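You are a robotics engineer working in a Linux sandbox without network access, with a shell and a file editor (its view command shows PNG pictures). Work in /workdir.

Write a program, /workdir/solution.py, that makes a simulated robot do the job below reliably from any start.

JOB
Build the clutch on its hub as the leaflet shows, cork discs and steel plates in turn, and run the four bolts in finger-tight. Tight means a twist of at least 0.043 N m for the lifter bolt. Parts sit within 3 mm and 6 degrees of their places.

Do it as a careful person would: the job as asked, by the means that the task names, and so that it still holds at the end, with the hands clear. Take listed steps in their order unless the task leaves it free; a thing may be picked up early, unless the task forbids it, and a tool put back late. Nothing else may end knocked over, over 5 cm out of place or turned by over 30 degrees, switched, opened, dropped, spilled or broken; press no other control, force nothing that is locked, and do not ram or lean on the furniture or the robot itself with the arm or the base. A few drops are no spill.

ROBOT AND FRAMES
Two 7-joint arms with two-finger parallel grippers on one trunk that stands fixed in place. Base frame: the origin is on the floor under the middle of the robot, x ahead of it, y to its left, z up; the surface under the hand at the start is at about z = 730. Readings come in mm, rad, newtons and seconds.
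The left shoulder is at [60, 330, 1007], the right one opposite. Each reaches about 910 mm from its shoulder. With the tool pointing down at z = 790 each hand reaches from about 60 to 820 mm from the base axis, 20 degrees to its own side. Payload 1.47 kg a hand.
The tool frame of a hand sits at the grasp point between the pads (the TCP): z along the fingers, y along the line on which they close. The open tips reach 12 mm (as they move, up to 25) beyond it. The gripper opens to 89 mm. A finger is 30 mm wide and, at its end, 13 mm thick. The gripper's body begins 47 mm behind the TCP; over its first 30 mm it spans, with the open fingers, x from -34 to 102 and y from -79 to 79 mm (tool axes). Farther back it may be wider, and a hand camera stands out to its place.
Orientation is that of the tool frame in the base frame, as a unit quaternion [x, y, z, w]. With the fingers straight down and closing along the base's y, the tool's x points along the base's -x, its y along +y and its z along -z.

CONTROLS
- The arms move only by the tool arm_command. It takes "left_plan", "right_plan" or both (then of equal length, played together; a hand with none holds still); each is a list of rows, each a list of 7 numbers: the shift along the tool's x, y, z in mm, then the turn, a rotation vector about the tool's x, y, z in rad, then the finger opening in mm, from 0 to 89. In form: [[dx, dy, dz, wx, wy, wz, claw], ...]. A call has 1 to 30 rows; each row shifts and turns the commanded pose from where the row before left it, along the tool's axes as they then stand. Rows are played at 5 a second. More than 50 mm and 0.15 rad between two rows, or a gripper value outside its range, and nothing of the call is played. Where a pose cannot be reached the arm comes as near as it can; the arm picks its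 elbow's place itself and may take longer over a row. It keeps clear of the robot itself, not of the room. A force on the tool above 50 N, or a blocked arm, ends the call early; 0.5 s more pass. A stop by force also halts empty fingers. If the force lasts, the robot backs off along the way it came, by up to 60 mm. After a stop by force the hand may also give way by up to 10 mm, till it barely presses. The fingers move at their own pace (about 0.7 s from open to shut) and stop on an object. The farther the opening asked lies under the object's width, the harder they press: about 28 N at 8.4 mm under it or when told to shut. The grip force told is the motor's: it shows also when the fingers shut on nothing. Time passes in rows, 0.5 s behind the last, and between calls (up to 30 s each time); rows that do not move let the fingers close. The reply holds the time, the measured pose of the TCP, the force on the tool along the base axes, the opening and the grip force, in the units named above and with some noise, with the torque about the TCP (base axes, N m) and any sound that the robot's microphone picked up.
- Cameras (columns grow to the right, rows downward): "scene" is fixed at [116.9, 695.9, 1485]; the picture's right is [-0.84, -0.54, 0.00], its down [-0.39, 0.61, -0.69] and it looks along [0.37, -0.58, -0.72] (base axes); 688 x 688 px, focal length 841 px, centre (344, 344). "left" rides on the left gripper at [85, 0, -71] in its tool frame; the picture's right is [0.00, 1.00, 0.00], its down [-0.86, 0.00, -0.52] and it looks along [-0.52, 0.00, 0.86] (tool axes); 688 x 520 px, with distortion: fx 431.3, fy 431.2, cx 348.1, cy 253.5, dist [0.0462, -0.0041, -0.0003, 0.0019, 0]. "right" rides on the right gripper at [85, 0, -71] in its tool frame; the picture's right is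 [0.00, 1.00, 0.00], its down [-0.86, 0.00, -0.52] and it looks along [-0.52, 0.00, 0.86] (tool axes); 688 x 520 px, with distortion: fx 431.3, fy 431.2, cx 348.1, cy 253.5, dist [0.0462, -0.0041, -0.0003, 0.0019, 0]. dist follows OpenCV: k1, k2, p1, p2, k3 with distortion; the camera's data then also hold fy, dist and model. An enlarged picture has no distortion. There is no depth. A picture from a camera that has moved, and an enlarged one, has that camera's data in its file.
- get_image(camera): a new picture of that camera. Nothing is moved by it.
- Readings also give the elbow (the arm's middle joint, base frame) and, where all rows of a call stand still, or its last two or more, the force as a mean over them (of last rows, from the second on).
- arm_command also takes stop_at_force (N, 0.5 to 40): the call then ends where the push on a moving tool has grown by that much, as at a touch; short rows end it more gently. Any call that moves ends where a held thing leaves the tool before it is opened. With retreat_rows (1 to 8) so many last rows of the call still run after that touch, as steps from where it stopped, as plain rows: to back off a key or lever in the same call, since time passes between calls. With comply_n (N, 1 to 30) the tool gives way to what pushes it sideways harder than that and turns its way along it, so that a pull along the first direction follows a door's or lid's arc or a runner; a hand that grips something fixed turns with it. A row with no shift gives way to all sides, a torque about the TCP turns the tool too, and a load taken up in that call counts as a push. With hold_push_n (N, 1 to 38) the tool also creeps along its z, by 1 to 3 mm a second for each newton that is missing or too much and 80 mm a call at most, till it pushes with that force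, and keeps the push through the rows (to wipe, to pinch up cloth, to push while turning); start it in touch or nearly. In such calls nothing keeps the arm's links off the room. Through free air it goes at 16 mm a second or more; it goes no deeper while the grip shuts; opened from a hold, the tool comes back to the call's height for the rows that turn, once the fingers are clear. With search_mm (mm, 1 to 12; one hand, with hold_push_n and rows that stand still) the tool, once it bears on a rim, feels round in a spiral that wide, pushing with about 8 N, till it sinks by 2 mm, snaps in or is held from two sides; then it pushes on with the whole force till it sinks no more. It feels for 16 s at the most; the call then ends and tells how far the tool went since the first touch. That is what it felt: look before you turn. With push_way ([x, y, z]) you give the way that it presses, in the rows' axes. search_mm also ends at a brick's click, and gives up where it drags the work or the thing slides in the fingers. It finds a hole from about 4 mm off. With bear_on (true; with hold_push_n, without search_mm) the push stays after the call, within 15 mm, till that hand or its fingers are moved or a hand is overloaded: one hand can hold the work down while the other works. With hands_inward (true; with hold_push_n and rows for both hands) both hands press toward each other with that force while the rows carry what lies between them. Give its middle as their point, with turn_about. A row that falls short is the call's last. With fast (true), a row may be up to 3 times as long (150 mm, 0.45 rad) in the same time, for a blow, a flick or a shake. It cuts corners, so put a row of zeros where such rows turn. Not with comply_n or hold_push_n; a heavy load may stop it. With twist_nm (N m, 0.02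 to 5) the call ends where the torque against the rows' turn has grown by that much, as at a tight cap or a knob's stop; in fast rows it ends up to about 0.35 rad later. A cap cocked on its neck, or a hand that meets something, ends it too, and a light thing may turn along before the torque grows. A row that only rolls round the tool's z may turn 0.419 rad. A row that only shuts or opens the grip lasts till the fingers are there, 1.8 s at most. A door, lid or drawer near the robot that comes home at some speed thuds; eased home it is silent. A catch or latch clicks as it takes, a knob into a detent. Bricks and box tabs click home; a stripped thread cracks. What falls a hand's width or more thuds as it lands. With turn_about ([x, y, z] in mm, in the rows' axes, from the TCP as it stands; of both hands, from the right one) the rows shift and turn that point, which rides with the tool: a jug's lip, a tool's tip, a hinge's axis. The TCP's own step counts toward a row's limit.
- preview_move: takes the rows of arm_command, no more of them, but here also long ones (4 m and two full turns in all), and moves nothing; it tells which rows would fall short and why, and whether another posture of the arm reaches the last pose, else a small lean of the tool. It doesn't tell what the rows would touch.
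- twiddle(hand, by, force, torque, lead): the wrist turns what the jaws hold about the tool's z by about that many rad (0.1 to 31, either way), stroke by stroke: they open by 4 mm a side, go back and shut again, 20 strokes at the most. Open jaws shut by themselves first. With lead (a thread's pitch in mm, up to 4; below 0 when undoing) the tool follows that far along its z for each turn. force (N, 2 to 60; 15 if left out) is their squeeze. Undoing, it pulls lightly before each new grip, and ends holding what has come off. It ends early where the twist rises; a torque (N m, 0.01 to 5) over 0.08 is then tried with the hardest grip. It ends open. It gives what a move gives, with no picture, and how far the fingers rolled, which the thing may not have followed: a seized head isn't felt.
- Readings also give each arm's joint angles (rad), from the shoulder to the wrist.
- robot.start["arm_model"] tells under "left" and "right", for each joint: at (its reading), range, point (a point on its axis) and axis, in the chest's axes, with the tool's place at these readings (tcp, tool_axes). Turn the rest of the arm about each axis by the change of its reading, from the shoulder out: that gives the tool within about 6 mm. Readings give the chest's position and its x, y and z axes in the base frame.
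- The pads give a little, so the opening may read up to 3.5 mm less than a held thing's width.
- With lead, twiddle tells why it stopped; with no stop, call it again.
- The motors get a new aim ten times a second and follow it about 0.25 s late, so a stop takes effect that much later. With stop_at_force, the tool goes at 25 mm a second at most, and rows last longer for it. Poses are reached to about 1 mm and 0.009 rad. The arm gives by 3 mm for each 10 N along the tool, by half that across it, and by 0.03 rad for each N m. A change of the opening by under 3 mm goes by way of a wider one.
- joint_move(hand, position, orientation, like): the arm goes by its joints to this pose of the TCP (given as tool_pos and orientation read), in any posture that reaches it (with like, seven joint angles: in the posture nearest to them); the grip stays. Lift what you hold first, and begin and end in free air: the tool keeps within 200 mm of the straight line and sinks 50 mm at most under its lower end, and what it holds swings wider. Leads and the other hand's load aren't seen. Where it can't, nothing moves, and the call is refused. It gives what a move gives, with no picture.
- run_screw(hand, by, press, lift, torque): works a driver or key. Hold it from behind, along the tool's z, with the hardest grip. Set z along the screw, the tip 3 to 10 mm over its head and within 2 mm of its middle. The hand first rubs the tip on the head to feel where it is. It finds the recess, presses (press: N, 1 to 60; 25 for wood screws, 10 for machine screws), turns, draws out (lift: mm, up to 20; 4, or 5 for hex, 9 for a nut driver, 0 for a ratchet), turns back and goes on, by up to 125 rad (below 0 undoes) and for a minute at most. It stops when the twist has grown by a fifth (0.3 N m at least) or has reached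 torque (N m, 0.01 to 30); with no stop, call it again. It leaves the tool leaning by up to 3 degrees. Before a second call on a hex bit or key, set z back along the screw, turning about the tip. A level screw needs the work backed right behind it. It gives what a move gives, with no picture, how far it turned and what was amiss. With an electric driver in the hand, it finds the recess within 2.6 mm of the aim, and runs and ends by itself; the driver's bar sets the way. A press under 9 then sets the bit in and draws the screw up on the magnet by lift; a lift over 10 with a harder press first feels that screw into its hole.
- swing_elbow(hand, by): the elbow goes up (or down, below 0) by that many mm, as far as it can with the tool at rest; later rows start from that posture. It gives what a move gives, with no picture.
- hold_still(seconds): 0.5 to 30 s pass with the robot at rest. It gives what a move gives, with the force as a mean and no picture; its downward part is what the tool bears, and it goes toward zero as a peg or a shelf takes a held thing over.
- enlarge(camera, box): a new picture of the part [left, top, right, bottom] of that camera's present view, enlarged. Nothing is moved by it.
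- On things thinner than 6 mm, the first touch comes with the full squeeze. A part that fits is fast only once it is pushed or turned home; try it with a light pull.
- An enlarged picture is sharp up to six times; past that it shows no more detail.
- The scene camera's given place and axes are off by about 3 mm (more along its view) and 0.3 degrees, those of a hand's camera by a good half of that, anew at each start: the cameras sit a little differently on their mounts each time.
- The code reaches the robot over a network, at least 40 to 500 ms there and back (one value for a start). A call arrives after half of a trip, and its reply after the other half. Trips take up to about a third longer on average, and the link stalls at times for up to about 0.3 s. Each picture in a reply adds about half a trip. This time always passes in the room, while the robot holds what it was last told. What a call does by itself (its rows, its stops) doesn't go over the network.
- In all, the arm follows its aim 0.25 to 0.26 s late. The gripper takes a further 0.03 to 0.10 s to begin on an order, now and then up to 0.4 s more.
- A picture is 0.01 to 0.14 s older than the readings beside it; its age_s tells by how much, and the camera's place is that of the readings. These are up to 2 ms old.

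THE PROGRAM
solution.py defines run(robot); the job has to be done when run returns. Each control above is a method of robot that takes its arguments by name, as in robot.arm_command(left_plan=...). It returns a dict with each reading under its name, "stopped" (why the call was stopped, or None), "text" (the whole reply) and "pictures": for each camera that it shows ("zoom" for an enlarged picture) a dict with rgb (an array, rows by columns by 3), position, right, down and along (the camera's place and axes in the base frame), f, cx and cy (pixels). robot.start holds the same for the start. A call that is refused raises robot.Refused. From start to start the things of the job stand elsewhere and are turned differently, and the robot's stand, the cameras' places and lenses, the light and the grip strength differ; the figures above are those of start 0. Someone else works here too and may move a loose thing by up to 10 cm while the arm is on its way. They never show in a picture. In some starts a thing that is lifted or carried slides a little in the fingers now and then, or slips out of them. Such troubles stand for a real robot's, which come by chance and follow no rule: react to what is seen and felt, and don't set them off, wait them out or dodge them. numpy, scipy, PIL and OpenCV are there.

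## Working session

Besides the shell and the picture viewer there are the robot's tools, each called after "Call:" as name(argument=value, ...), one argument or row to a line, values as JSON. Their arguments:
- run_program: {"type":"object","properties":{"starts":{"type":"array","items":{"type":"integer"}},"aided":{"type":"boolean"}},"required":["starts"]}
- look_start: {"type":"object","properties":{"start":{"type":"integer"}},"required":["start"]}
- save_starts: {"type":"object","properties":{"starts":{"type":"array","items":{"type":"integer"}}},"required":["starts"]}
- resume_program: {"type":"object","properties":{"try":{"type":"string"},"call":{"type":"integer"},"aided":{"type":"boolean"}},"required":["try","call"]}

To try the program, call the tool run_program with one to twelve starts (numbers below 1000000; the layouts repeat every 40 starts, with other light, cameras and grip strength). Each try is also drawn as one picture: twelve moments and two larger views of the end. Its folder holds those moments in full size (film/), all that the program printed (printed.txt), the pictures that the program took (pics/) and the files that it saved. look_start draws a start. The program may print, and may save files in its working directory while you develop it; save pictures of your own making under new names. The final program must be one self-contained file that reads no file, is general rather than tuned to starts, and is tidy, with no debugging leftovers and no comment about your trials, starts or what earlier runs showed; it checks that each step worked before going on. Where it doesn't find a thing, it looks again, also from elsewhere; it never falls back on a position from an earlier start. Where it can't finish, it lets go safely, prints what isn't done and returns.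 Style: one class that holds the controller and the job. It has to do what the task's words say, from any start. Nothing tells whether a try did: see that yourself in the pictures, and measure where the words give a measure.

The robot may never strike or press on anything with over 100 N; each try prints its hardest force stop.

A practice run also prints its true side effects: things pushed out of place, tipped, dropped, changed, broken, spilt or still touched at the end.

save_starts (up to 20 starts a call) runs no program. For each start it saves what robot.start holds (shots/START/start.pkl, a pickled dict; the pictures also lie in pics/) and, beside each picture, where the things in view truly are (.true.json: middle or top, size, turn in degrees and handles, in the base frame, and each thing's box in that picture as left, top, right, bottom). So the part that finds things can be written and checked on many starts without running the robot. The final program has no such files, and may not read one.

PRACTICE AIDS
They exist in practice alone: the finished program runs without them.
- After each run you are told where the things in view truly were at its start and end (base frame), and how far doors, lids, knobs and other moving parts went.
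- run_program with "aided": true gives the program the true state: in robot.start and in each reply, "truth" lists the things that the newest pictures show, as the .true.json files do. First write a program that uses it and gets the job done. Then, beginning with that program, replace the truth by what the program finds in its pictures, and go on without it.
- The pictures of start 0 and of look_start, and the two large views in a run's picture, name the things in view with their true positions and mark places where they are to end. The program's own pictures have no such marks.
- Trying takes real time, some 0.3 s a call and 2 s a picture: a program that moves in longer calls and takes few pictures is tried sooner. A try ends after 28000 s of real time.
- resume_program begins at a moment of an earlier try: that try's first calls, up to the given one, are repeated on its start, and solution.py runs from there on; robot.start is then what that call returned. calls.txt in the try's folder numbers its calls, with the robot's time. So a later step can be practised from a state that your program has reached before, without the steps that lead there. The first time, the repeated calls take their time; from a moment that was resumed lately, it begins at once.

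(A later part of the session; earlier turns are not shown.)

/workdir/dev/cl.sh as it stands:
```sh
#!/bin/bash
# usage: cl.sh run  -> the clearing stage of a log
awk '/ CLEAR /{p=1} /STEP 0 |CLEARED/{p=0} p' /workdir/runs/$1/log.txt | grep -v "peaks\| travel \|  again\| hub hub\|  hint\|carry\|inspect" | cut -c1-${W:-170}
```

Call:
run_program(
  starts=[73,78,41,46,49,50,51,53,56,147,71,48],
)

```text
start 73: the program ran to its end; ended at 753 s after 440 calls; force stops 0; side effects: none; picture: runs/067_start73/film.png
truly, at the start (base frame, mm): cork clutch disc middle [362.0, 288.0, 739.0], turned 26.0 degrees; steel clutch plate middle [481.0, -364.0, 741.0], turned 28.0 degrees; cork clutch disc middle [292.0, 187.0, 741.0], turned 53.0 degrees; steel clutch plate middle [262.0, -344.0, 742.0], turned 114.0 degrees; cork clutch disc middle [487.0, 291.0, 739.0], turned 14.0 degrees; steel clutch plate middle [405.0, -307.0, 744.0], turned 92.0 degrees; cork clutch disc middle [527.0, 99.0, 741.0], turned 91.0 degrees; gold pressure plate middle [470.0, -526.0, 746.0], turned -107.0 degrees; blue coil spring middle [235.0, -39.0, 741.0], turned 147.0 degrees; blue coil spring middle [409.0, -150.0, 738.0], turned 90.0 degrees; star plate middle [414.0, -334.0, 747.0], turned 111.0 degrees; lifter bolt middle [358.0, -221.0, 741.0], turned 0.0 degrees; lifter bolt middle [323.0, -64.0, 749.0], turned 164.0 degrees; lifter bolt middle [592.0, -150.0, 741.0], turned 10.0 degrees; lifter bolt middle [378.0, -26.0, 741.0], turned -41.0 degrees; ribbed drain board middle [390.0, 143.0, 736.0], turned -90.0 degrees
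truly, at the end (base frame, mm): cork clutch disc middle [362.0, 288.0, 739.0], turned 26.0 degrees; steel clutch plate middle [481.0, -364.0, 741.0], turned 28.0 degrees; cork clutch disc middle [423.0, 136.0, 744.0], turned 90.0 degrees; steel clutch plate middle [283.0, -356.0, 744.0], turned 120.0 degrees; cork clutch disc middle [487.0, 291.0, 739.0], turned 14.0 degrees; steel clutch plate middle [405.0, -307.0, 744.0], turned 92.0 degrees; cork clutch disc middle [522.0, 3.0, 742.0], turned -89.0 degrees; gold pressure plate middle [470.0, -526.0, 746.0], turned -107.0 degrees; blue coil spring middle [345.0, -215.0, 738.0], turned 5.0 degrees; blue coil spring middle [331.0, 70.0, 746.0], turned 162.0 degrees; blue coil spring middle [409.0, -150.0, 738.0], turned 90.0 degrees; star plate middle [414.0, -334.0, 747.0], turned 112.0 degrees; lifter bolt middle [356.0, -410.0, 745.0], turned -30.0 degrees; lifter bolt middle [323.0, -64.0, 749.0], turned 164.0 degrees; lifter bolt middle [592.0, -150.0, 741.0], turned 10.0 degrees; lifter bolt middle [378.0, -26.0, 741.0], turned -41.0 degrees
Not done: test.

start 78: the program ran to its end; ended at 760 s after 464 calls; force stops 0; side effects: none; picture: runs/067_start78/film.png
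truly, at the start (base frame, mm): cork clutch disc middle [299.0, 403.0, 735.0], turned 17.0 degrees; steel clutch plate middle [491.0, -355.0, 741.0], turned 172.0 degrees; cork clutch disc middle [318.0, 148.0, 744.0], turned -99.0 degrees; steel clutch plate middle [464.0, -215.0, 744.0], turned -109.0 degrees; cork clutch disc middle [444.0, 355.0, 744.0], turned -28.0 degrees; steel clutch plate middle [474.0, -159.0, 745.0], turned -76.0 degrees; cork clutch disc middle [462.0, 176.0, 744.0], turned -46.0 degrees; gold pressure plate middle [293.0, -286.0, 749.0], turned -64.0 degrees; blue coil spring middle [574.0, -205.0, 741.0], turned -58.0 degrees; blue coil spring middle [421.0, 33.0, 741.0], turned 29.0 degrees; blue coil spring middle [575.0, 156.0, 741.0], turned -95.0 degrees; blue coil spring middle [282.0, -121.0, 741.0], turned -166.0 degrees; star plate middle [524.0, 241.0, 739.0], turned -12.0 degrees; lifter bolt middle [393.0, -51.0, 741.0], turned -118.0 degrees; lifter bolt middle [286.0, -38.0, 749.0], turned -55.0 degrees; lifter bolt middle [538.0, 66.0, 746.0], turned -174.0 degrees
truly, at the end (base frame, mm): cork clutch disc middle [297.0, 402.0, 735.0], turned 17.0 degrees; steel clutch plate middle [491.0, -355.0, 741.0], turned 172.0 degrees; cork clutch disc middle [286.0, 203.0, 741.0], turned -90.0 degrees; steel clutch plate middle [464.0, -215.0, 744.0], turned -109.0 degrees; cork clutch disc middle [442.0, 354.0, 744.0], turned -28.0 degrees; steel clutch plate middle [510.0, -56.0, 744.0], turned -90.0 degrees; cork clutch disc middle [428.0, 185.0, 744.0], turned -60.0 degrees; gold pressure plate middle [293.0, -286.0, 749.0], turned -64.0 degrees; blue coil spring middle [574.0, -205.0, 741.0], turned -58.0 degrees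; blue coil spring middle [421.0, 33.0, 741.0], turned 29.0 degrees; blue coil spring middle [575.0, 156.0, 741.0], turned -95.0 degrees; blue coil spring middle [400.0, -299.0, 746.0], turned 179.0 degrees; star plate middle [522.0, 239.0, 739.0], turned -12.0 degrees; lifter bolt middle [393.0, -51.0, 741.0], turned -118.0 degrees; lifter bolt middle [290.0, -100.0, 738.0], turned 55.0 degrees; lifter bolt middle [538.0, 66.0, 746.0], turned -174.0 degrees
Not done: test.

start 41: the program ran to its end; ended at 920 s after 434 calls; force stops 0; side effects: none; picture: runs/067_start41/film.png
truly, at the start (base frame, mm): cork clutch disc middle [495.0, 381.0, 741.0], turned 31.0 degrees; steel clutch plate middle [439.0, -312.0, 739.0], turned -18.0 degrees; cork clutch disc middle [685.0, 368.0, 742.0], turned -111.0 degrees; steel clutch plate middle [727.0, -372.0, 740.0], turned -78.0 degrees; cork clutch disc middle [584.0, 282.0, 743.0], turned -70.0 degrees; steel clutch plate middle [439.0, -233.0, 739.0], turned -51.0 degrees; cork clutch disc middle [706.0, 202.0, 741.0], turned 146.0 degrees; gold pressure plate middle [556.0, -282.0, 749.0], turned -129.0 degrees; blue coil spring middle [611.0, -79.0, 738.0], turned 89.0 degrees; blue coil spring middle [510.0, 14.0, 749.0], turned -20.0 degrees; blue coil spring middle [512.0, 72.0, 741.0], turned 9.0 degrees; blue coil spring middle [765.0, -209.0, 741.0], turned -126.0 degrees; star plate middle [454.0, 156.0, 747.0], turned -179.0 degrees; lifter bolt middle [418.0, -52.0, 741.0], turned 162.0 degrees; lifter bolt middle [555.0, 72.0, 741.0], turned 14.0 degrees; lifter bolt middle [428.0, -89.0, 741.0], turned 87.0 degrees
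truly, at the end (base frame, mm): cork clutch disc middle [496.0, 381.0, 741.0], turned 32.0 degrees; steel clutch plate middle [479.0, -395.0, 740.0], turned 57.0 degrees; cork clutch disc middle [686.0, 367.0, 742.0], turned -110.0 degrees; steel clutch plate middle [726.0, -370.0, 740.0], turned -79.0 degrees; cork clutch disc middle [416.0, -23.0, 734.0], turned -87.0 degrees; steel clutch plate middle [439.0, -230.0, 739.0], turned -48.0 degrees; cork clutch disc middle [682.0, 150.0, 742.0], turned 150.0 degrees; gold pressure plate middle [557.0, -277.0, 749.0], turned -130.0 degrees; blue coil spring middle [611.0, -79.0, 738.0], turned 89.0 degrees; blue coil spring middle [458.0, 24.0, 738.0], turned -95.0 degrees; blue coil spring middle [538.0, 181.0, 746.0], turned 9.0 degrees; blue coil spring middle [765.0, -209.0, 741.0], turned -126.0 degrees; star plate middle [476.0, 182.0, 743.0], turned -165.0 degrees; lifter bolt middle [673.0, -197.0, 743.0], turned -162.0 degrees; lifter bolt middle [474.0, 242.0, 745.0], turned 60.0 degrees; lifter bolt middle [672.0, -260.0, 743.0], turned -43.0 degrees
Not done: test.

start 46: the program ran to its end; ended at 696 s after 440 calls; force stops 0; side effects: none; picture: runs/067_start46/film.png
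truly, at the start (base frame, mm): cork clutch disc middle [554.0, 251.0, 744.0], turned -32.0 degrees; steel clutch plate middle [602.0, -233.0, 744.0], turned -151.0 degrees; cork clutch disc middle [448.0, 148.0, 740.0], turned 36.0 degrees; steel clutch plate middle [679.0, -242.0, 745.0], turned 14.0 degrees; cork clutch disc middle [643.0, 384.0, 739.0], turned 126.0 degrees; steel clutch plate middle [735.0, -219.0, 742.0], turned 9.0 degrees; cork clutch disc middle [638.0, 129.0, 743.0], turned -134.0 degrees; gold pressure plate middle [724.0, -445.0, 745.0], turned 52.0 degrees; blue coil spring middle [602.0, -89.0, 741.0], turned -5.0 degrees; blue coil spring middle [522.0, 64.0, 738.0], turned -180.0 degrees; blue coil spring middle [766.0, -54.0, 747.0], turned -44.0 degrees; star plate middle [569.0, -276.0, 748.0], turned 64.0 degrees; lifter bolt middle [751.0, 63.0, 746.0], turned -104.0 degrees; lifter bolt middle [506.0, -85.0, 749.0], turned -131.0 degrees; lifter bolt middle [460.0, -117.0, 741.0], turned 76.0 degrees; ribbed drain board middle [620.0, -318.0, 736.0], turned -89.0 degrees
truly, at the end (base frame, mm): cork clutch disc middle [501.0, 217.0, 743.0], turned -59.0 degrees; steel clutch plate middle [602.0, -233.0, 744.0], turned -151.0 degrees; cork clutch disc middle [725.0, 253.0, 742.0], turned 120.0 degrees; steel clutch plate middle [679.0, -242.0, 745.0], turned 14.0 degrees; cork clutch disc middle [642.0, 384.0, 739.0], turned 125.0 degrees; steel clutch plate middle [592.0, -394.0, 744.0], turned -74.0 degrees; cork clutch disc middle [638.0, 128.0, 743.0], turned -134.0 degrees; gold pressure plate middle [724.0, -445.0, 745.0], turned 52.0 degrees; blue coil spring middle [506.0, -330.0, 746.0], turned -140.0 degrees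; blue coil spring middle [620.0, 30.0, 738.0], turned 79.0 degrees; blue coil spring middle [522.0, 64.0, 738.0], turned -180.0 degrees; blue coil spring middle [767.0, -54.0, 747.0], turned -44.0 degrees; star plate middle [569.0, -276.0, 748.0], turned 64.0 degrees; lifter bolt middle [752.0, 63.0, 746.0], turned -104.0 degrees; lifter bolt middle [704.0, 1.0, 743.0], turned 118.0 degrees; lifter bolt middle [500.0, -249.0, 745.0], turned 60.0 degrees
Not done: test.

start 49: the program ran to its end; ended at 676 s after 408 calls; force stops 0; side effects: none; picture: runs/067_start49/film.png
truly, at the start (base frame, mm): cork clutch disc middle [434.0, 156.0, 744.0], turned -90.0 degrees; steel clutch plate middle [393.0, -123.0, 740.0], turned 73.0 degrees; cork clutch disc middle [526.0, -100.0, 744.0], turned -179.0 degrees; steel clutch plate middle [456.0, -203.0, 744.0], turned 63.0 degrees; cork clutch disc middle [514.0, 403.0, 735.0], turned -53.0 degrees; steel clutch plate middle [585.0, -410.0, 741.0], turned -120.0 degrees; cork clutch disc middle [436.0, 302.0, 744.0], turned -134.0 degrees; gold pressure plate middle [413.0, -247.0, 751.0], turned 48.0 degrees; blue coil spring middle [507.0, 14.0, 738.0], turned -90.0 degrees; blue coil spring middle [447.0, 11.0, 749.0], turned 99.0 degrees; blue coil spring middle [408.0, 14.0, 749.0], turned 105.0 degrees; blue coil spring middle [703.0, 28.0, 741.0], turned -75.0 degrees; star plate middle [553.0, -445.0, 739.0], turned -147.0 degrees; lifter bolt middle [686.0, 244.0, 741.0], turned 126.0 degrees; lifter bolt middle [376.0, -30.0, 749.0], turned -103.0 degrees; lifter bolt middle [336.0, 3.0, 741.0], turned -140.0 degrees
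truly, at the end (base frame, mm): cork clutch disc middle [594.0, 150.0, 744.0], turned -65.0 degrees; steel clutch plate middle [610.0, -170.0, 740.0], turned 90.0 degrees; cork clutch disc middle [396.0, 148.0, 740.0], turned -90.0 degrees; steel clutch plate middle [456.0, -203.0, 744.0], turned 63.0 degrees; cork clutch disc middle [527.0, 421.0, 735.0], turned -55.0 degrees; steel clutch plate middle [585.0, -410.0, 741.0], turned -120.0 degrees; cork clutch disc middle [444.0, 329.0, 744.0], turned -138.0 degrees; gold pressure plate middle [413.0, -247.0, 751.0], turned 48.0 degrees; blue coil spring middle [507.0, 14.0, 738.0], turned -90.0 degrees; blue coil spring middle [460.0, 15.0, 749.0], turned 98.0 degrees; blue coil spring middle [448.0, 65.0, 738.0], turned 177.0 degrees; blue coil spring middle [703.0, 28.0, 741.0], turned -75.0 degrees; star plate middle [553.0, -446.0, 739.0], turned -147.0 degrees; lifter bolt middle [686.0, 244.0, 741.0], turned 126.0 degrees; lifter bolt middle [618.0, 262.0, 741.0], turned -52.0 degrees; lifter bolt middle [543.0, 262.0, 741.0], turned 129.0 degrees
Not done: test.

start 50: the program ran to its end; ended at 928 s after 559 calls; force stops 0; side effects: none; picture: runs/067_start50/film.png
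truly, at the start (base frame, mm): cork clutch disc middle [412.0, 331.0, 739.0], turned 160.0 degrees; steel clutch plate middle [303.0, -203.0, 743.0], turned 164.0 degrees; cork clutch disc middle [328.0, 69.0, 741.0], turned -18.0 degrees; steel clutch plate middle [343.0, -241.0, 740.0], turned 128.0 degrees; cork clutch disc middle [531.0, 346.0, 735.0], turned 150.0 degrees; steel clutch plate middle [331.0, -184.0, 742.0], turned -137.0 degrees; cork clutch disc middle [485.0, 187.0, 744.0], turned 1.0 degrees; gold pressure plate middle [409.0, -450.0, 749.0], turned 99.0 degrees; blue coil spring middle [635.0, 141.0, 741.0], turned 162.0 degrees; blue coil spring middle [335.0, -86.0, 749.0], turned -85.0 degrees; blue coil spring middle [393.0, -37.0, 749.0], turned -19.0 degrees; blue coil spring middle [654.0, -438.0, 741.0], turned -73.0 degrees; star plate middle [284.0, -270.0, 741.0], turned 75.0 degrees; lifter bolt middle [566.0, -100.0, 746.0], turned 79.0 degrees; lifter bolt middle [451.0, -171.0, 741.0], turned 76.0 degrees; lifter bolt middle [477.0, 13.0, 741.0], turned -144.0 degrees
truly, at the end (base frame, mm): cork clutch disc middle [374.0, 304.0, 740.0], turned -151.0 degrees; steel clutch plate middle [316.0, -199.0, 744.0], turned 157.0 degrees; cork clutch disc middle [559.0, -227.0, 739.0], turned -2.0 degrees; steel clutch plate middle [346.0, -240.0, 740.0], turned 127.0 degrees; cork clutch disc middle [531.0, 344.0, 735.0], turned 150.0 degrees; steel clutch plate middle [336.0, -181.0, 743.0], turned -137.0 degrees; cork clutch disc middle [488.0, 179.0, 744.0], turned 2.0 degrees; gold pressure plate middle [410.0, -450.0, 749.0], turned 99.0 degrees; blue coil spring middle [635.0, 141.0, 741.0], turned 162.0 degrees; blue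 coil spring middle [335.0, -86.0, 749.0], turned -85.0 degrees; blue coil spring middle [496.0, -23.0, 738.0], turned -141.0 degrees; blue coil spring middle [654.0, -438.0, 741.0], turned -73.0 degrees; star plate middle [275.0, -267.0, 737.0], turned 85.0 degrees; lifter bolt middle [591.0, -78.0, 744.0], turned -75.0 degrees; lifter bolt middle [451.0, -171.0, 741.0], turned 76.0 degrees; lifter bolt middle [354.0, 188.0, 742.0], turned -152.0 degrees
Not done: test.

start 51: the program ran to its end; ended at 674 s after 412 calls; force stops 0; side effects: none; picture: runs/067_start51/film.png
truly, at the start (base frame, mm): cork clutch disc middle [389.0, 379.0, 739.0], turned 6.0 degrees; steel clutch plate middle [291.0, -238.0, 738.0], turned 169.0 degrees; cork clutch disc middle [388.0, 124.0, 744.0], turned -157.0 degrees; steel clutch plate middle [550.0, -429.0, 744.0], turned -109.0 degrees; cork clutch disc middle [689.0, 217.0, 731.0], turned -93.0 degrees; steel clutch plate middle [310.0, -348.0, 738.0], turned -128.0 degrees; cork clutch disc middle [465.0, 262.0, 742.0], turned -168.0 degrees; gold pressure plate middle [416.0, -282.0, 749.0], turned -28.0 degrees; blue coil spring middle [429.0, -160.0, 741.0], turned 147.0 degrees; blue coil spring middle [639.0, -109.0, 741.0], turned -103.0 degrees; blue coil spring middle [627.0, 81.0, 741.0], turned 61.0 degrees; star plate middle [593.0, -239.0, 741.0], turned -10.0 degrees; lifter bolt middle [587.0, -20.0, 746.0], turned 134.0 degrees; lifter bolt middle [337.0, 45.0, 736.0], turned -11.0 degrees; lifter bolt middle [277.0, -87.0, 741.0], turned 65.0 degrees; ribbed drain board middle [448.0, -364.0, 736.0], turned -83.0 degrees
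truly, at the end (base frame, mm): cork clutch disc middle [388.0, 380.0, 738.0], turned 6.0 degrees; steel clutch plate middle [537.0, -130.0, 744.0], turned 180.0 degrees; cork clutch disc middle [404.0, 105.0, 743.0], turned 179.0 degrees; steel clutch plate middle [550.0, -429.0, 744.0], turned -109.0 degrees; cork clutch disc middle [689.0, 217.0, 731.0], turned -93.0 degrees; steel clutch plate middle [310.0, -348.0, 738.0], turned -128.0 degrees; cork clutch disc middle [469.0, 256.0, 742.0], turned -165.0 degrees; gold pressure plate middle [416.0, -282.0, 749.0], turned -28.0 degrees; blue coil spring middle [467.0, -22.0, 738.0], turned -88.0 degrees; blue coil spring middle [429.0, -160.0, 741.0], turned 147.0 degrees; blue coil spring middle [639.0, -109.0, 741.0], turned -103.0 degrees; blue coil spring middle [627.0, 81.0, 741.0], turned 61.0 degrees; star plate middle [593.0, -239.0, 741.0], turned -10.0 degrees; lifter bolt middle [580.0, -22.0, 746.0], turned 136.0 degrees; lifter bolt middle [560.0, 173.0, 742.0], turned 40.0 degrees; lifter bolt middle [345.0, 209.0, 741.0], turned -74.0 degrees
Not done: test.

start 53: the program ran to its end; ended at 1001 s after 519 calls; force stops 0; side effects: none; picture: runs/067_start53/film.png
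truly, at the start (base frame, mm): cork clutch disc middle [520.0, 150.0, 744.0], turned 84.0 degrees; steel clutch plate middle [609.0, -303.0, 742.0], turned -73.0 degrees; cork clutch disc middle [426.0, 0.0, 742.0], turned -132.0 degrees; steel clutch plate middle [586.0, -536.0, 738.0], turned -87.0 degrees; cork clutch disc middle [515.0, 281.0, 741.0], turned -83.0 degrees; steel clutch plate middle [590.0, -201.0, 745.0], turned -29.0 degrees; cork clutch disc middle [628.0, 188.0, 739.0], turned 93.0 degrees; gold pressure plate middle [481.0, -379.0, 747.0], turned -90.0 degrees; blue coil spring middle [485.0, -216.0, 741.0], turned 71.0 degrees; blue coil spring middle [676.0, -45.0, 738.0], turned -89.0 degrees; blue coil spring middle [535.0, -56.0, 747.0], turned -72.0 degrees; star plate middle [657.0, -434.0, 737.0], turned 18.0 degrees; lifter bolt middle [618.0, -53.0, 746.0], turned 147.0 degrees; lifter bolt middle [561.0, -102.0, 746.0], turned 112.0 degrees; lifter bolt middle [489.0, -160.0, 749.0], turned -115.0 degrees; lifter bolt middle [318.0, -38.0, 741.0], turned 132.0 degrees
truly, at the end (base frame, mm): cork clutch disc middle [592.0, 41.0, 741.0], turned -150.0 degrees; steel clutch plate middle [606.0, -305.0, 742.0], turned -72.0 degrees; cork clutch disc middle [386.0, 99.0, 742.0], turned -152.0 degrees; steel clutch plate middle [585.0, -537.0, 739.0], turned -87.0 degrees; cork clutch disc middle [470.0, 240.0, 744.0], turned -30.0 degrees; steel clutch plate middle [386.0, -495.0, 740.0], turned -60.0 degrees; cork clutch disc middle [624.0, 186.0, 739.0], turned -150.0 degrees; gold pressure plate middle [479.0, -382.0, 747.0], turned -89.0 degrees; blue coil spring middle [383.0, -323.0, 746.0], turned 71.0 degrees; blue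 coil spring middle [676.0, -45.0, 738.0], turned -89.0 degrees; blue coil spring middle [500.0, -204.0, 738.0], turned 47.0 degrees; blue coil spring middle [535.0, -56.0, 747.0], turned -72.0 degrees; star plate middle [657.0, -435.0, 737.0], turned 20.0 degrees; lifter bolt middle [618.0, -54.0, 746.0], turned 147.0 degrees; lifter bolt middle [561.0, -102.0, 746.0], turned 112.0 degrees; lifter bolt middle [489.0, -160.0, 749.0], turned -115.0 degrees
Not done: test.

start 56: the program ran to its end; ended at 835 s after 468 calls; force stops 0; side effects: none; picture: runs/067_start56/film.png
truly, at the start (base frame, mm): cork clutch disc middle [394.0, 383.0, 741.0], turned 9.0 degrees; steel clutch plate middle [313.0, -359.0, 745.0], turned -76.0 degrees; cork clutch disc middle [329.0, 192.0, 744.0], turned -98.0 degrees; steel clutch plate middle [285.0, -117.0, 741.0], turned -33.0 degrees; cork clutch disc middle [499.0, 338.0, 742.0], turned -151.0 degrees; steel clutch plate middle [277.0, -402.0, 739.0], turned -178.0 degrees; cork clutch disc middle [470.0, 136.0, 744.0], turned -70.0 degrees; gold pressure plate middle [465.0, -323.0, 748.0], turned 41.0 degrees; blue coil spring middle [619.0, 230.0, 741.0], turned -16.0 degrees; blue coil spring middle [444.0, -133.0, 738.0], turned -21.0 degrees; blue coil spring middle [286.0, -11.0, 749.0], turned -68.0 degrees; blue coil spring middle [229.0, 0.0, 741.0], turned -101.0 degrees; star plate middle [300.0, -162.0, 744.0], turned 139.0 degrees; lifter bolt middle [226.0, 243.0, 741.0], turned 32.0 degrees; lifter bolt middle [579.0, 166.0, 741.0], turned -148.0 degrees; lifter bolt middle [224.0, 46.0, 741.0], turned 79.0 degrees
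truly, at the end (base frame, mm): cork clutch disc middle [394.0, 383.0, 741.0], turned 9.0 degrees; steel clutch plate middle [380.0, -379.0, 744.0], turned -66.0 degrees; cork clutch disc middle [328.0, 210.0, 744.0], turned -90.0 degrees; steel clutch plate middle [620.0, -356.0, 731.0], turned 163.0 degrees; cork clutch disc middle [499.0, 338.0, 742.0], turned -151.0 degrees; steel clutch plate middle [277.0, -402.0, 739.0], turned -179.0 degrees; cork clutch disc middle [475.0, 156.0, 744.0], turned -122.0 degrees; gold pressure plate middle [465.0, -323.0, 748.0], turned 42.0 degrees; blue coil spring middle [619.0, 230.0, 741.0], turned -16.0 degrees; blue coil spring middle [444.0, -133.0, 738.0], turned -21.0 degrees; blue coil spring middle [253.0, -108.0, 738.0], turned -99.0 degrees; blue coil spring middle [375.0, -220.0, 746.0], turned -145.0 degrees; star plate middle [528.0, -94.0, 748.0], turned 105.0 degrees; lifter bolt middle [226.0, 243.0, 741.0], turned 32.0 degrees; lifter bolt middle [579.0, 166.0, 741.0], turned -148.0 degrees; lifter bolt middle [431.0, 245.0, 745.0], turned 120.0 degrees
Not done: test.

start 147: the program ran to its end; ended at 653 s after 542 calls; force stops 0; side effects: none; picture: runs/067_start147/film.png
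truly, at the start (base frame, mm): cork clutch disc middle [515.0, 310.0, 739.0], turned -62.0 degrees; steel clutch plate middle [509.0, -308.0, 741.0], turned -56.0 degrees; cork clutch disc middle [590.0, 152.0, 744.0], turned -3.0 degrees; steel clutch plate middle [515.0, -318.0, 739.0], turned -61.0 degrees; cork clutch disc middle [677.0, 236.0, 744.0], turned 85.0 degrees; steel clutch plate middle [520.0, -318.0, 741.0], turned -154.0 degrees; cork clutch disc middle [728.0, 359.0, 735.0], turned 46.0 degrees; gold pressure plate middle [776.0, -336.0, 748.0], turned 152.0 degrees; blue coil spring middle [705.0, -8.0, 747.0], turned -133.0 degrees; blue coil spring middle [584.0, -132.0, 749.0], turned 140.0 degrees; blue coil spring middle [845.0, 38.0, 741.0], turned 31.0 degrees; star plate middle [520.0, 45.0, 738.0], turned -113.0 degrees; lifter bolt middle [650.0, -43.0, 741.0], turned -79.0 degrees; lifter bolt middle [474.0, -96.0, 741.0], turned 37.0 degrees; lifter bolt middle [844.0, -58.0, 741.0], turned -21.0 degrees; lifter bolt middle [472.0, -175.0, 741.0], turned 110.0 degrees
truly, at the end (base frame, mm): cork clutch disc middle [515.0, 310.0, 739.0], turned -61.0 degrees; steel clutch plate middle [659.0, -434.0, 744.0], turned 14.0 degrees; cork clutch disc middle [660.0, -112.0, 746.0], turned 152.0 degrees; steel clutch plate middle [536.0, -326.0, 739.0], turned -66.0 degrees; cork clutch disc middle [677.0, 237.0, 744.0], turned 86.0 degrees; steel clutch plate middle [542.0, -331.0, 742.0], turned -156.0 degrees; cork clutch disc middle [728.0, 359.0, 735.0], turned 46.0 degrees; gold pressure plate middle [784.0, -340.0, 747.0], turned 153.0 degrees; blue coil spring middle [706.0, -7.0, 747.0], turned -133.0 degrees; blue coil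 spring middle [653.0, -55.0, 738.0], turned 117.0 degrees; blue coil spring middle [673.0, -70.0, 738.0], turned -106.0 degrees; blue coil spring middle [845.0, 38.0, 741.0], turned 31.0 degrees; star plate middle [521.0, 45.0, 738.0], turned -114.0 degrees; lifter bolt middle [656.0, -281.0, 743.0], turned -90.0 degrees; lifter bolt middle [474.0, -96.0, 741.0], turned 37.0 degrees; lifter bolt middle [844.0, -58.0, 741.0], turned -21.0 degrees
Not done: test.

start 71: the program ran to its end; ended at 856 s after 472 calls; force stops 0; side effects: none; picture: runs/067_start71/film.png
truly, at the start (base frame, mm): cork clutch disc middle [392.0, 259.0, 742.0], turned -46.0 degrees; steel clutch plate middle [621.0, -358.0, 738.0], turned -8.0 degrees; cork clutch disc middle [376.0, 100.0, 741.0], turned -110.0 degrees; steel clutch plate middle [535.0, -501.0, 744.0], turned -47.0 degrees; cork clutch disc middle [609.0, 290.0, 739.0], turned 93.0 degrees; steel clutch plate middle [623.0, -467.0, 740.0], turned 153.0 degrees; cork clutch disc middle [622.0, 79.0, 742.0], turned 176.0 degrees; gold pressure plate middle [445.0, -297.0, 749.0], turned -43.0 degrees; blue coil spring middle [393.0, -192.0, 749.0], turned 148.0 degrees; blue coil spring middle [470.0, -93.0, 749.0], turned 69.0 degrees; blue coil spring middle [503.0, -34.0, 741.0], turned -167.0 degrees; blue coil spring middle [399.0, -98.0, 749.0], turned -82.0 degrees; star plate middle [377.0, -431.0, 746.0], turned -97.0 degrees; lifter bolt middle [510.0, -189.0, 741.0], turned -113.0 degrees; lifter bolt middle [681.0, -166.0, 741.0], turned -99.0 degrees; lifter bolt middle [542.0, -30.0, 746.0], turned -66.0 degrees
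truly, at the end (base frame, mm): cork clutch disc middle [392.0, 256.0, 741.0], turned -45.0 degrees; steel clutch plate middle [621.0, -358.0, 738.0], turned -9.0 degrees; cork clutch disc middle [392.0, 104.0, 741.0], turned 148.0 degrees; steel clutch plate middle [535.0, -501.0, 743.0], turned -46.0 degrees; cork clutch disc middle [609.0, 291.0, 739.0], turned 94.0 degrees; steel clutch plate middle [738.0, -468.0, 731.0], turned 149.0 degrees; cork clutch disc middle [625.0, 79.0, 742.0], turned 177.0 degrees; gold pressure plate middle [444.0, -297.0, 749.0], turned -43.0 degrees; blue coil spring middle [494.0, -398.0, 746.0], turned 133.0 degrees; blue coil spring middle [510.0, -130.0, 738.0], turned 85.0 degrees; blue coil spring middle [495.0, 70.0, 746.0], turned -152.0 degrees; blue coil spring middle [359.0, -136.0, 738.0], turned 90.0 degrees; star plate middle [377.0, -430.0, 746.0], turned -96.0 degrees; lifter bolt middle [510.0, -189.0, 741.0], turned -113.0 degrees; lifter bolt middle [681.0, -166.0, 741.0], turned -99.0 degrees; lifter bolt middle [510.0, 215.0, 745.0], turned -29.0 degrees
Not done: test.

start 48: the program ran to its end; ended at 686 s after 368 calls; force stops 0; side effects: none; picture: runs/067_start48/film.png
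truly, at the start (base frame, mm): cork clutch disc middle [553.0, 146.0, 744.0], turned 45.0 degrees; steel clutch plate middle [293.0, -39.0, 738.0], turned 121.0 degrees; cork clutch disc middle [375.0, 208.0, 744.0], turned -26.0 degrees; steel clutch plate middle [340.0, -320.0, 744.0], turned 79.0 degrees; cork clutch disc middle [512.0, 266.0, 741.0], turned -45.0 degrees; steel clutch plate middle [533.0, -547.0, 738.0], turned 36.0 degrees; cork clutch disc middle [558.0, -3.0, 745.0], turned 33.0 degrees; gold pressure plate middle [370.0, -484.0, 749.0], turned -71.0 degrees; blue coil spring middle [462.0, -130.0, 738.0], turned -90.0 degrees; blue coil spring middle [627.0, -290.0, 741.0], turned 145.0 degrees; blue coil spring middle [289.0, -233.0, 741.0], turned 55.0 degrees; blue coil spring middle [607.0, -161.0, 747.0], turned -74.0 degrees; star plate middle [430.0, 9.0, 739.0], turned 110.0 degrees; lifter bolt middle [392.0, -172.0, 749.0], turned -9.0 degrees; lifter bolt middle [562.0, -106.0, 746.0], turned -135.0 degrees; lifter bolt middle [427.0, -48.0, 741.0], turned 133.0 degrees
truly, at the end (base frame, mm): cork clutch disc middle [492.0, 121.0, 743.0], turned 90.0 degrees; steel clutch plate middle [654.0, 142.0, 731.0], turned 60.0 degrees; cork clutch disc middle [376.0, 205.0, 744.0], turned -26.0 degrees; steel clutch plate middle [548.0, -392.0, 738.0], turned 89.0 degrees; cork clutch disc middle [512.0, 266.0, 741.0], turned -45.0 degrees; steel clutch plate middle [533.0, -547.0, 738.0], turned 36.0 degrees; cork clutch disc middle [579.0, 2.0, 741.0], turned 60.0 degrees; gold pressure plate middle [370.0, -484.0, 749.0], turned -71.0 degrees; blue coil spring middle [322.0, 62.0, 743.0], turned 151.0 degrees; blue coil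 spring middle [627.0, -290.0, 741.0], turned 145.0 degrees; blue coil spring middle [456.0, -346.0, 746.0], turned 85.0 degrees; blue coil spring middle [607.0, -161.0, 747.0], turned -74.0 degrees; star plate middle [434.0, 7.0, 739.0], turned 110.0 degrees; lifter bolt middle [461.0, -120.0, 736.0], turned 168.0 degrees; lifter bolt middle [562.0, -106.0, 746.0], turned -135.0 degrees; lifter bolt middle [382.0, -346.0, 745.0], turned 120.0 degrees
Not done: test.
```

```bash
cd /workdir; for s in 73 78 41 46 49 50; do echo "== $s"; W=175 dev/cl.sh 067_start$s | grep "RAKE\|rake\|END\|GONE\|NEW\|LIMIT\|LOST\|NO \|SHOVE\|REFUSED" | grep -v "rake from\|NEW cork\|GONE cork"; done; grep -h WEIGHT runs/067*/log.txt | awk '{print $3,$6}' | tr -d ']' | sort | awk '{a[$1]=a[$1]" "$2} END{for(k in a) print k,a[k]}'
```

```text
== 73
[96/73] RAKE spring [ 301.09 -150.13  739.05] tilt 0.6 yaw 150.0 sc 0.82 rel [-29.09 -25.36  12.05]
[113/80] RAKE spring [ 301.09 -150.13  739.05] tilt 0.6 yaw 150.0 sc 0.82 rel [-29.07 -25.4   12.05]
[130/86] RAKE spring [ 301.09 -150.13  739.05] tilt 0.6 yaw 150.0 sc 0.82 rel [-29.07 -25.4   12.05]
[158/95] RAKE spring [ 301.09 -150.13  739.05] tilt 0.6 yaw 150.0 sc 0.82 rel [-29.02 -25.3   12.05]
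[174/102] NO RAKE left True
[183/105] RAKE spring [ 301.09 -150.13  739.05] tilt 0.6 yaw 150.0 sc 0.82 rel [-29.05 -25.2   12.05]
[199/111] NO RAKE right True
[209/114] RAKE spring [ 301.09 -150.13  739.05] tilt 0.6 yaw 150.0 sc 0.82 rel [-29.06 -25.12  12.05]
[240/126] RAKE spring [ 301.09 -150.13  739.05] tilt 0.6 yaw 150.0 sc 0.82 rel [-29.17 -25.12  12.05]
[273/138] RAKE spring [ 301.09 -150.13  739.05] tilt 0.6 yaw 150.0 sc 0.82 rel [-29.13 -25.05  12.05]
[289/145] NO RAKE left True
[298/148] RAKE spring [ 301.09 -150.13  739.05] tilt 0.6 yaw 150.0 sc 0.82 rel [-29.08 -25.    12.05]
[314/154] NO RAKE right True
[324/157] RAKE spring [ 301.09 -150.13  739.05] tilt 0.6 yaw 150.0 sc 0.82 rel [-29.07 -24.98  12.05]
[351/167] RAKE spring [ 301.09 -150.13  739.05] tilt 0.6 yaw 150.0 sc 0.82 rel [-29.06 -24.91  12.05]
[381/180] NO RAKE left True
[390/183] RAKE spring [ 301.09 -150.13  739.05] tilt 0.6 yaw 150.0 sc 0.82 rel [-29.02 -24.88  12.05]
[408/190] NO RAKE right True
[418/193] END 709.5 [('spring', 83, 90), ('bolt', 261, 0), ('bolt', 110, 1), ('bolt', 62, 0), ('spring', 38, 1), ('spring', 36, 1), ('bolt', 286, 0), ('spring', 195, 1)]
== 78
[109/88] RAKE bolt [286.04 -37.69 737.47] tilt 1.0 yaw -25.0 sc 1.00 rel [-43.97 -13.06   9.67]
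[128/95] RAKE bolt [286.04 -37.69 737.47] tilt 1.0 yaw -25.0 sc 1.00 rel [-43.92 -13.09   9.67]
[147/102] RAKE bolt [286.04 -37.69 737.47] tilt 1.0 yaw -25.0 sc 1.00 rel [-43.93 -13.01   9.67]
[183/115] RAKE bolt [286.04 -37.69 737.47] tilt 1.0 yaw -25.0 sc 1.00 rel [-43.87 -12.99   9.67]
[200/121] NO RAKE right True
[210/124] RAKE bolt [286.04 -37.69 737.47] tilt 1.0 yaw -25.0 sc 1.00 rel [-43.86 -12.96   9.67]
[225/130] NO RAKE right True
[235/133] RAKE bolt [286.04 -37.69 737.47] tilt 1.0 yaw -25.0 sc 1.00 rel [-43.83 -12.95   9.67]
[251/139] NO RAKE right True
[261/142] RAKE bolt [286.04 -37.69 737.47] tilt 1.0 yaw -25.0 sc 1.00 rel [-43.75 -12.94   9.67]
[276/148] NO RAKE left True
[288/151] RAKE bolt [286.04 -37.69 737.47] tilt 1.0 yaw -25.0 sc 1.00 rel [-43.74 -12.91   9.67]
[305/157] NO RAKE right True
[315/160] RAKE bolt [286.04 -37.69 737.47] tilt 1.0 yaw -25.0 sc 1.00 rel [-43.69 -12.91   9.67]
[330/166] NO RAKE right True
[340/169] RAKE bolt [286.04 -37.69 737.47] tilt 1.0 yaw -25.0 sc 1.00 rel [-43.67 -12.89   9.67]
[372/182] NO RAKE left True
[383/185] RAKE bolt [286.04 -37.69 737.47] tilt 1.0 yaw -25.0 sc 1.00 rel [-43.67 -12.9    9.67]
[416/197] RAKE bolt [286.04 -37.69 737.47] tilt 1.0 yaw -25.0 sc 1.00 rel [-43.67 -12.85   9.67]
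[433/205] NO RAKE left True
[444/208] END 725.8 [('spring', 107, 1), ('bolt', 69, 0), ('spring', 303, 0), ('bolt', 227, 0), ('spring', 305, 0), ('bolt', 45, 1), ('bolt', 280, 1), ('spring', 284, 0)]
== 41
[118/97] RAKE spring [512.6   12.29 742.34] tilt 0.7 yaw 180.0 sc 0.73 rel [-17.63  37.54  15.34]
[135/104] RAKE spring [512.6   12.29 742.34] tilt 0.7 yaw 180.0 sc 0.73 rel [-17.63  37.54  15.34]
[154/111] RAKE spring [512.6   12.29 742.34] tilt 0.7 yaw 180.0 sc 0.73 rel [-17.63  37.54  15.34]
[183/122] RAKE spring [512.6   12.29 742.34] tilt 0.7 yaw 180.0 sc 0.73 rel [-17.62  37.53  15.34]
[200/128] RAKE spring [512.6   12.29 742.34] tilt 0.7 yaw 180.0 sc 0.73 rel [-17.62  37.53  15.34]
[217/134] RAKE spring [512.6   12.29 742.34] tilt 0.7 yaw 180.0 sc 0.73 rel [-17.62  37.53  15.34]
[237/142] RAKE spring [512.6   12.29 742.34] tilt 0.7 yaw 180.0 sc 0.73 rel [-17.62  37.53  15.34]
[264/151] RAKE spring [512.6   12.29 742.34] tilt 0.7 yaw 180.0 sc 0.73 rel [-17.53  37.52  15.34]
[282/157]   rake stopped at 177.4614164688893 97.06709530173686 [-0.4, 0.1, 0.2]
[293/160] RAKE spring [512.6   12.29 742.34] tilt 0.7 yaw 180.0 sc 0.73 rel [-17.46  37.4   15.34]
[321/169] RAKE spring [512.6   12.29 742.34] tilt 0.7 yaw 180.0 sc 0.73 rel [-17.34  37.38  15.34]
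[336/175] NO RAKE left True
[344/177] RAKE spring [512.6   12.29 742.34] tilt 0.7 yaw 180.0 sc 0.73 rel [-17.36  37.35  15.34]
[370/185] RAKE spring [512.6   12.29 742.34] tilt 0.7 yaw 180.0 sc 0.73 rel [-17.33  37.31  15.34]
[404/200]   rake stopped at 176.98603397874473 105.2923456714541 [-2.6, -0.3, 2.5]
[414/202] END 875.0 [('spring', 99, 91), ('spring', 300, 0), ('spring', 41, 1), ('bolt', 39, 2), ('spring', 206, 1), ('bolt', 273, 1), ('bolt', 240, 0), ('bolt', 290, 0)]
== 46
[107/86] RAKE spring [545.04 -61.5  739.28] tilt 0.1 yaw 134.9 sc 0.81 rel [ 15.08 -36.51  12.28]
[130/95] RAKE spring [545.04 -61.5  739.28] tilt 0.1 yaw 134.9 sc 0.81 rel [ 15.09 -36.59  12.28]
[148/102] RAKE spring [545.04 -61.5  739.28] tilt 0.1 yaw 134.9 sc 0.81 rel [ 15.21 -36.53  12.28]
[182/120] NO RAKE left True
[192/123] RAKE spring [545.04 -61.5  739.28] tilt 0.1 yaw 134.9 sc 0.81 rel [ 15.18 -36.48  12.28]
[208/129] NO RAKE left True
[217/132] RAKE spring [545.04 -61.5  739.28] tilt 0.1 yaw 134.9 sc 0.81 rel [ 15.21 -36.42  12.28]
[235/138] NO RAKE right True
[246/141] RAKE spring [545.04 -61.5  739.28] tilt 0.1 yaw 134.9 sc 0.81 rel [ 15.2  -36.43  12.28]
[260/146] NO RAKE right True
[271/149] RAKE spring [545.04 -61.5  739.28] tilt 0.1 yaw 134.9 sc 0.81 rel [ 15.15 -36.42  12.28]
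[284/154] NO RAKE left True
[293/157] RAKE spring [545.04 -61.5  739.28] tilt 0.1 yaw 134.9 sc 0.81 rel [ 15.09 -36.39  12.28]
[310/162]   rake stopped at -128.82634043443645 106.37517410483194 [0.1, 0.0, 0.3]
[325/166] GONE bolt [506.08 -85.05 738.87] tilt 0.5 yaw 18.8 sc 0.62
[326/167] NEW bolt [508.22 -84.64 741.27] tilt 82.7 yaw 122.2 sc 0.69
[326/167] RAKE spring [545.04 -61.5  739.28] tilt 0.1 yaw 134.9 sc 0.81 rel [ 15.15 -36.33  12.28]
[354/176] GONE bolt [508.22 -84.64 741.27] tilt 82.7 yaw 122.2 sc 0.69
[355/177] NEW bolt [595.04 -73.64 741.33] tilt 100.5 yaw -56.5 sc 0.84
[355/177] RAKE spring [545.04 -61.5  739.28] tilt 0.1 yaw 134.9 sc 0.81 rel [ 15.11 -36.37  12.28]
[360/181] SHOVE left bolt [593.45 -72.05 740.84] tilt 100.7 yaw -57.2 sc 0.84 rel [ 67.7  -37.82   0.95] way [0.34 0.94 0.  ] 22.0 slope 90 bite 0 cost 0.8 blockers []
[374/184] RAKE spring [545.04 -61.5  739.28] tilt 0.1 yaw 134.9 sc 0.81 rel [ 15.14 -36.34  12.28]
[379/188] SHOVE right bolt [595.15 -64.31 741.57] tilt 100.7 yaw -57.6 sc 0.84 rel [ 69.5  -30.11   1.68] way [0.87 0.5  0.  ] 22.0 slope 45 bite 10 cost 1.4 blockers []
[394/192] RAKE spring [545.04 -61.5  739.28] tilt 0.1 yaw 134.9 sc 0.81 rel [ 15.12 -36.34  12.28]
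[420/203] NEW bolt [713.32  -0.99 743.26] tilt 101.0 yaw 44.4 sc 0.68
[420/203] END 657.7 [('spring', 89, 90), ('spring', 239, 1), ('bolt', 238, 0), ('spring', 39, 0), ('bolt', 41, 2), ('spring', 306, 0), ('bolt', 225, 0), ('bolt', 175, 101)]
== 49
[97/76] RAKE spring [409.97  10.42 740.05] tilt 1.2 yaw -60.1 sc 0.66 rel [-20.02  35.08  13.05]
[116/83] RAKE spring [409.97  10.42 740.05] tilt 1.2 yaw -60.1 sc 0.66 rel [-19.93  35.12  13.05]
[136/91] RAKE spring [409.97  10.42 740.05] tilt 1.2 yaw -60.1 sc 0.66 rel [-19.93  35.12  13.05]
[156/98] RAKE spring [409.97  10.42 740.05] tilt 1.2 yaw -60.1 sc 0.66 rel [-19.93  35.12  13.05]
[175/106]   rake stopped at -179.75957637885946 92.92144768765021 [-0.8, -0.5, 0.3]
[189/110] RAKE spring [409.97  10.42 740.05] tilt 1.2 yaw -60.1 sc 0.66 rel [-19.94  35.04  13.05]
[208/117]   rake stopped at -179.93961941337255 89.32555527455403 [0.1, 0.0, -0.2]
[222/123] GONE bolt [375.99 -30.45 738.85] tilt 0.5 yaw -12.8 sc 0.95
[222/123] RAKE spring [409.97  10.42 740.05] tilt 1.2 yaw -60.1 sc 0.66 rel [-19.85  34.97  13.05]
[242/130] RAKE spring [409.97  10.42 740.05] tilt 1.2 yaw -60.1 sc 0.66 rel [-19.85  34.97  13.05]
[261/137] RAKE spring [409.97  10.42 740.05] tilt 1.2 yaw -60.1 sc 0.66 rel [-19.85  34.97  13.05]
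[281/144] RAKE spring [409.97  10.42 740.05] tilt 1.2 yaw -60.1 sc 0.66 rel [-19.85  34.97  13.05]
[312/156] NEW bolt [471.63  52.96 752.76] tilt 178.2 yaw -159.3 sc 0.69
[312/156] RAKE spring [409.97  10.42 740.05] tilt 1.2 yaw -60.1 sc 0.66 rel [-19.84  34.93  13.05]
[344/172] NEW bolt [614.42 237.83 736.34] tilt 70.8 yaw 61.6 sc 0.75
[344/172] RAKE spring [409.97  10.42 740.05] tilt 1.2 yaw -60.1 sc 0.66 rel [-19.84  34.95  13.05]
[363/179] RAKE spring [409.97  10.42 740.05] tilt 1.2 yaw -60.1 sc 0.66 rel [-19.84  34.95  13.05]
[391/190] END 641.5 [('spring', 86, 90), ('spring', 278, 1), ('bolt', 114, 1), ('bolt', 371, 0), ('spring', 40, 1), ('spring', 38, 1), ('bolt', 275, 0), ('bolt', 328, 71)]
== 50
[100/79] RAKE spring [391.95 -36.49 738.84] tilt 0.7 yaw -0.1 sc 0.84 rel [11.69 38.19 11.84]
[117/85] RAKE spring [391.95 -36.49 738.84] tilt 0.7 yaw -0.1 sc 0.84 rel [11.78 38.17 11.84]
[146/96] RAKE spring [391.95 -36.49 738.84] tilt 0.7 yaw -0.1 sc 0.84 rel [11.78 38.14 11.84]
[174/107] RAKE spring [391.95 -36.49 738.84] tilt 0.7 yaw -0.1 sc 0.84 rel [11.7  38.06 11.84]
[179/111] GONE bolt [565.66 -99.33 735.15] tilt 0.7 yaw -8.8 sc 0.60
[233/129] RAKE spring [391.95 -36.49 738.84] tilt 0.7 yaw -0.1 sc 0.84 rel [11.68 38.09 11.84]
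[248/134] NO RAKE left True
[257/137] RAKE spring [391.95 -36.49 738.84] tilt 0.7 yaw -0.1 sc 0.84 rel [11.76 38.04 11.84]
[273/142] NO RAKE right True
[283/145] RAKE spring [391.95 -36.49 738.84] tilt 0.7 yaw -0.1 sc 0.84 rel [11.82 38.01 11.84]
[297/150] NO RAKE left True
[298/150] REFUSED it found no way there; nothing moved
[309/153] RAKE spring [391.95 -36.49 738.84] tilt 0.7 yaw -0.1 sc 0.84 rel [11.81 38.   11.84]
[333/159] REFUSED it found no way there; nothing moved
[333/159] REFUSED it found no way there; nothing moved
[333/159] REFUSED it found no way there; nothing moved
[334/159] REFUSED it found no way there; nothing moved
[335/159] REFUSED it found no way there; nothing moved
[335/159] REFUSED it found no way there; nothing moved
[335/159] REFUSED it found no way there; nothing moved
[336/159] REFUSED it found no way there; nothing moved
[336/159] NO TRAVEL right [338.11 345.05 782.16] [ 0.66  0.26 -0.7 ] [0.56 0.44 0.7 ]
[349/162] RAKE spring [391.95 -36.49 738.84] tilt 0.7 yaw -0.1 sc 0.84 rel [11.81 37.95 11.84]
[378/171] RAKE spring [391.95 -36.49 738.84] tilt 0.7 yaw -0.1 sc 0.84 rel [11.82 37.94 11.84]
[394/176] REFUSED it found no way there; nothing moved
[410/182] RAKE spring [391.95 -36.49 738.84] tilt 0.7 yaw -0.1 sc 0.84 rel [11.84 37.94 11.84]
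[415/185] GONE bolt [357.86 186.03 734.39] tilt 0.2 yaw -1.9 sc 0.00
[419/189] NEW bolt [356.49 179.11 742.01] tilt 100.6 yaw -16.9 sc 0.92
[419/189] RAKE spring [391.95 -36.49 738.84] tilt 0.7 yaw -0.1 sc 0.84 rel [11.84 37.94 11.84]
[440/198] END 796.9 [('bolt', 85, 0), ('bolt', 119, 1), ('spring', 455, 1), ('spring', 332, 0), ('spring', 40, 1), ('spring', 47, 0), ('bolt', 264, 100)]
[523/239] GONE steel [ 308.91 -200.59  743.01] tilt 2.9 yaw -19.1 sc 0.66
[524/240] GONE star [ 288.63 -270.5   733.86] tilt 8.6 yaw -18.9 sc 0.77
[526/242] NEW steel [ 320.72 -196.11  743.24] tilt 2.7 yaw 8.3 sc 0.81
[527/243] NEW star [ 276.5  -267.62  732.68] tilt 7.1 yaw -5.4 sc 0.81
[546/252] NO TRAVEL left [ 431.14 -284.07  776.39] [ 0.  0. -1.] [-0.87 -0.5  -0.  ]
cork  -0.01 -0.07 -0.13 -0.16 -0.16 -0.16 -0.17 -0.17 -0.17 -0.18 -0.18 -0.19 -0.19 -0.19 -0.19 -0.19 -0.19 -0.2 -0.2 -0.2 -0.21 -0.21 -0.21 -0.21 -0.22 -0.22 -0.22 -0.22 -0.22 -0.23 -0.23 -0.23 -0.23 -0.23 -0.24 -0.24 -0.24 -0.25 -0.25 -0.25 -0.25 -0.25 -0.25 -0.25 -0.25 -0.25 -0.25 -0.26 -0.26 -0.26 -0.26 -0.26 -0.26 -0.26 -0.26 -0.27 -0.27 -0.27 -0.27 -0.27 -0.27 -0.27 -0.27 -0.27 -0.28 -0.28 -0.28 -0.28 -0.28 -0.28 -0.28 -0.29 -0.29 -0.29 -0.3 -0.3 -0.3 -0.31 -0.31 -0.31 -0.31 -0.31 -0.31 -0.31 -0.32 -0.32 -0.32 -0.32 -0.33 -0.33 -0.34 -0.35 -0.35 -0.36 -0.39 -0.39 -0.4
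steel  -0.02 -0.13 -0.3 -0.35 -0.36 -0.37 -0.37 -0.41 -0.41 -0.41 -0.42 -0.43 -0.44 -0.44 -0.47 -0.47 -0.49 -0.5
```

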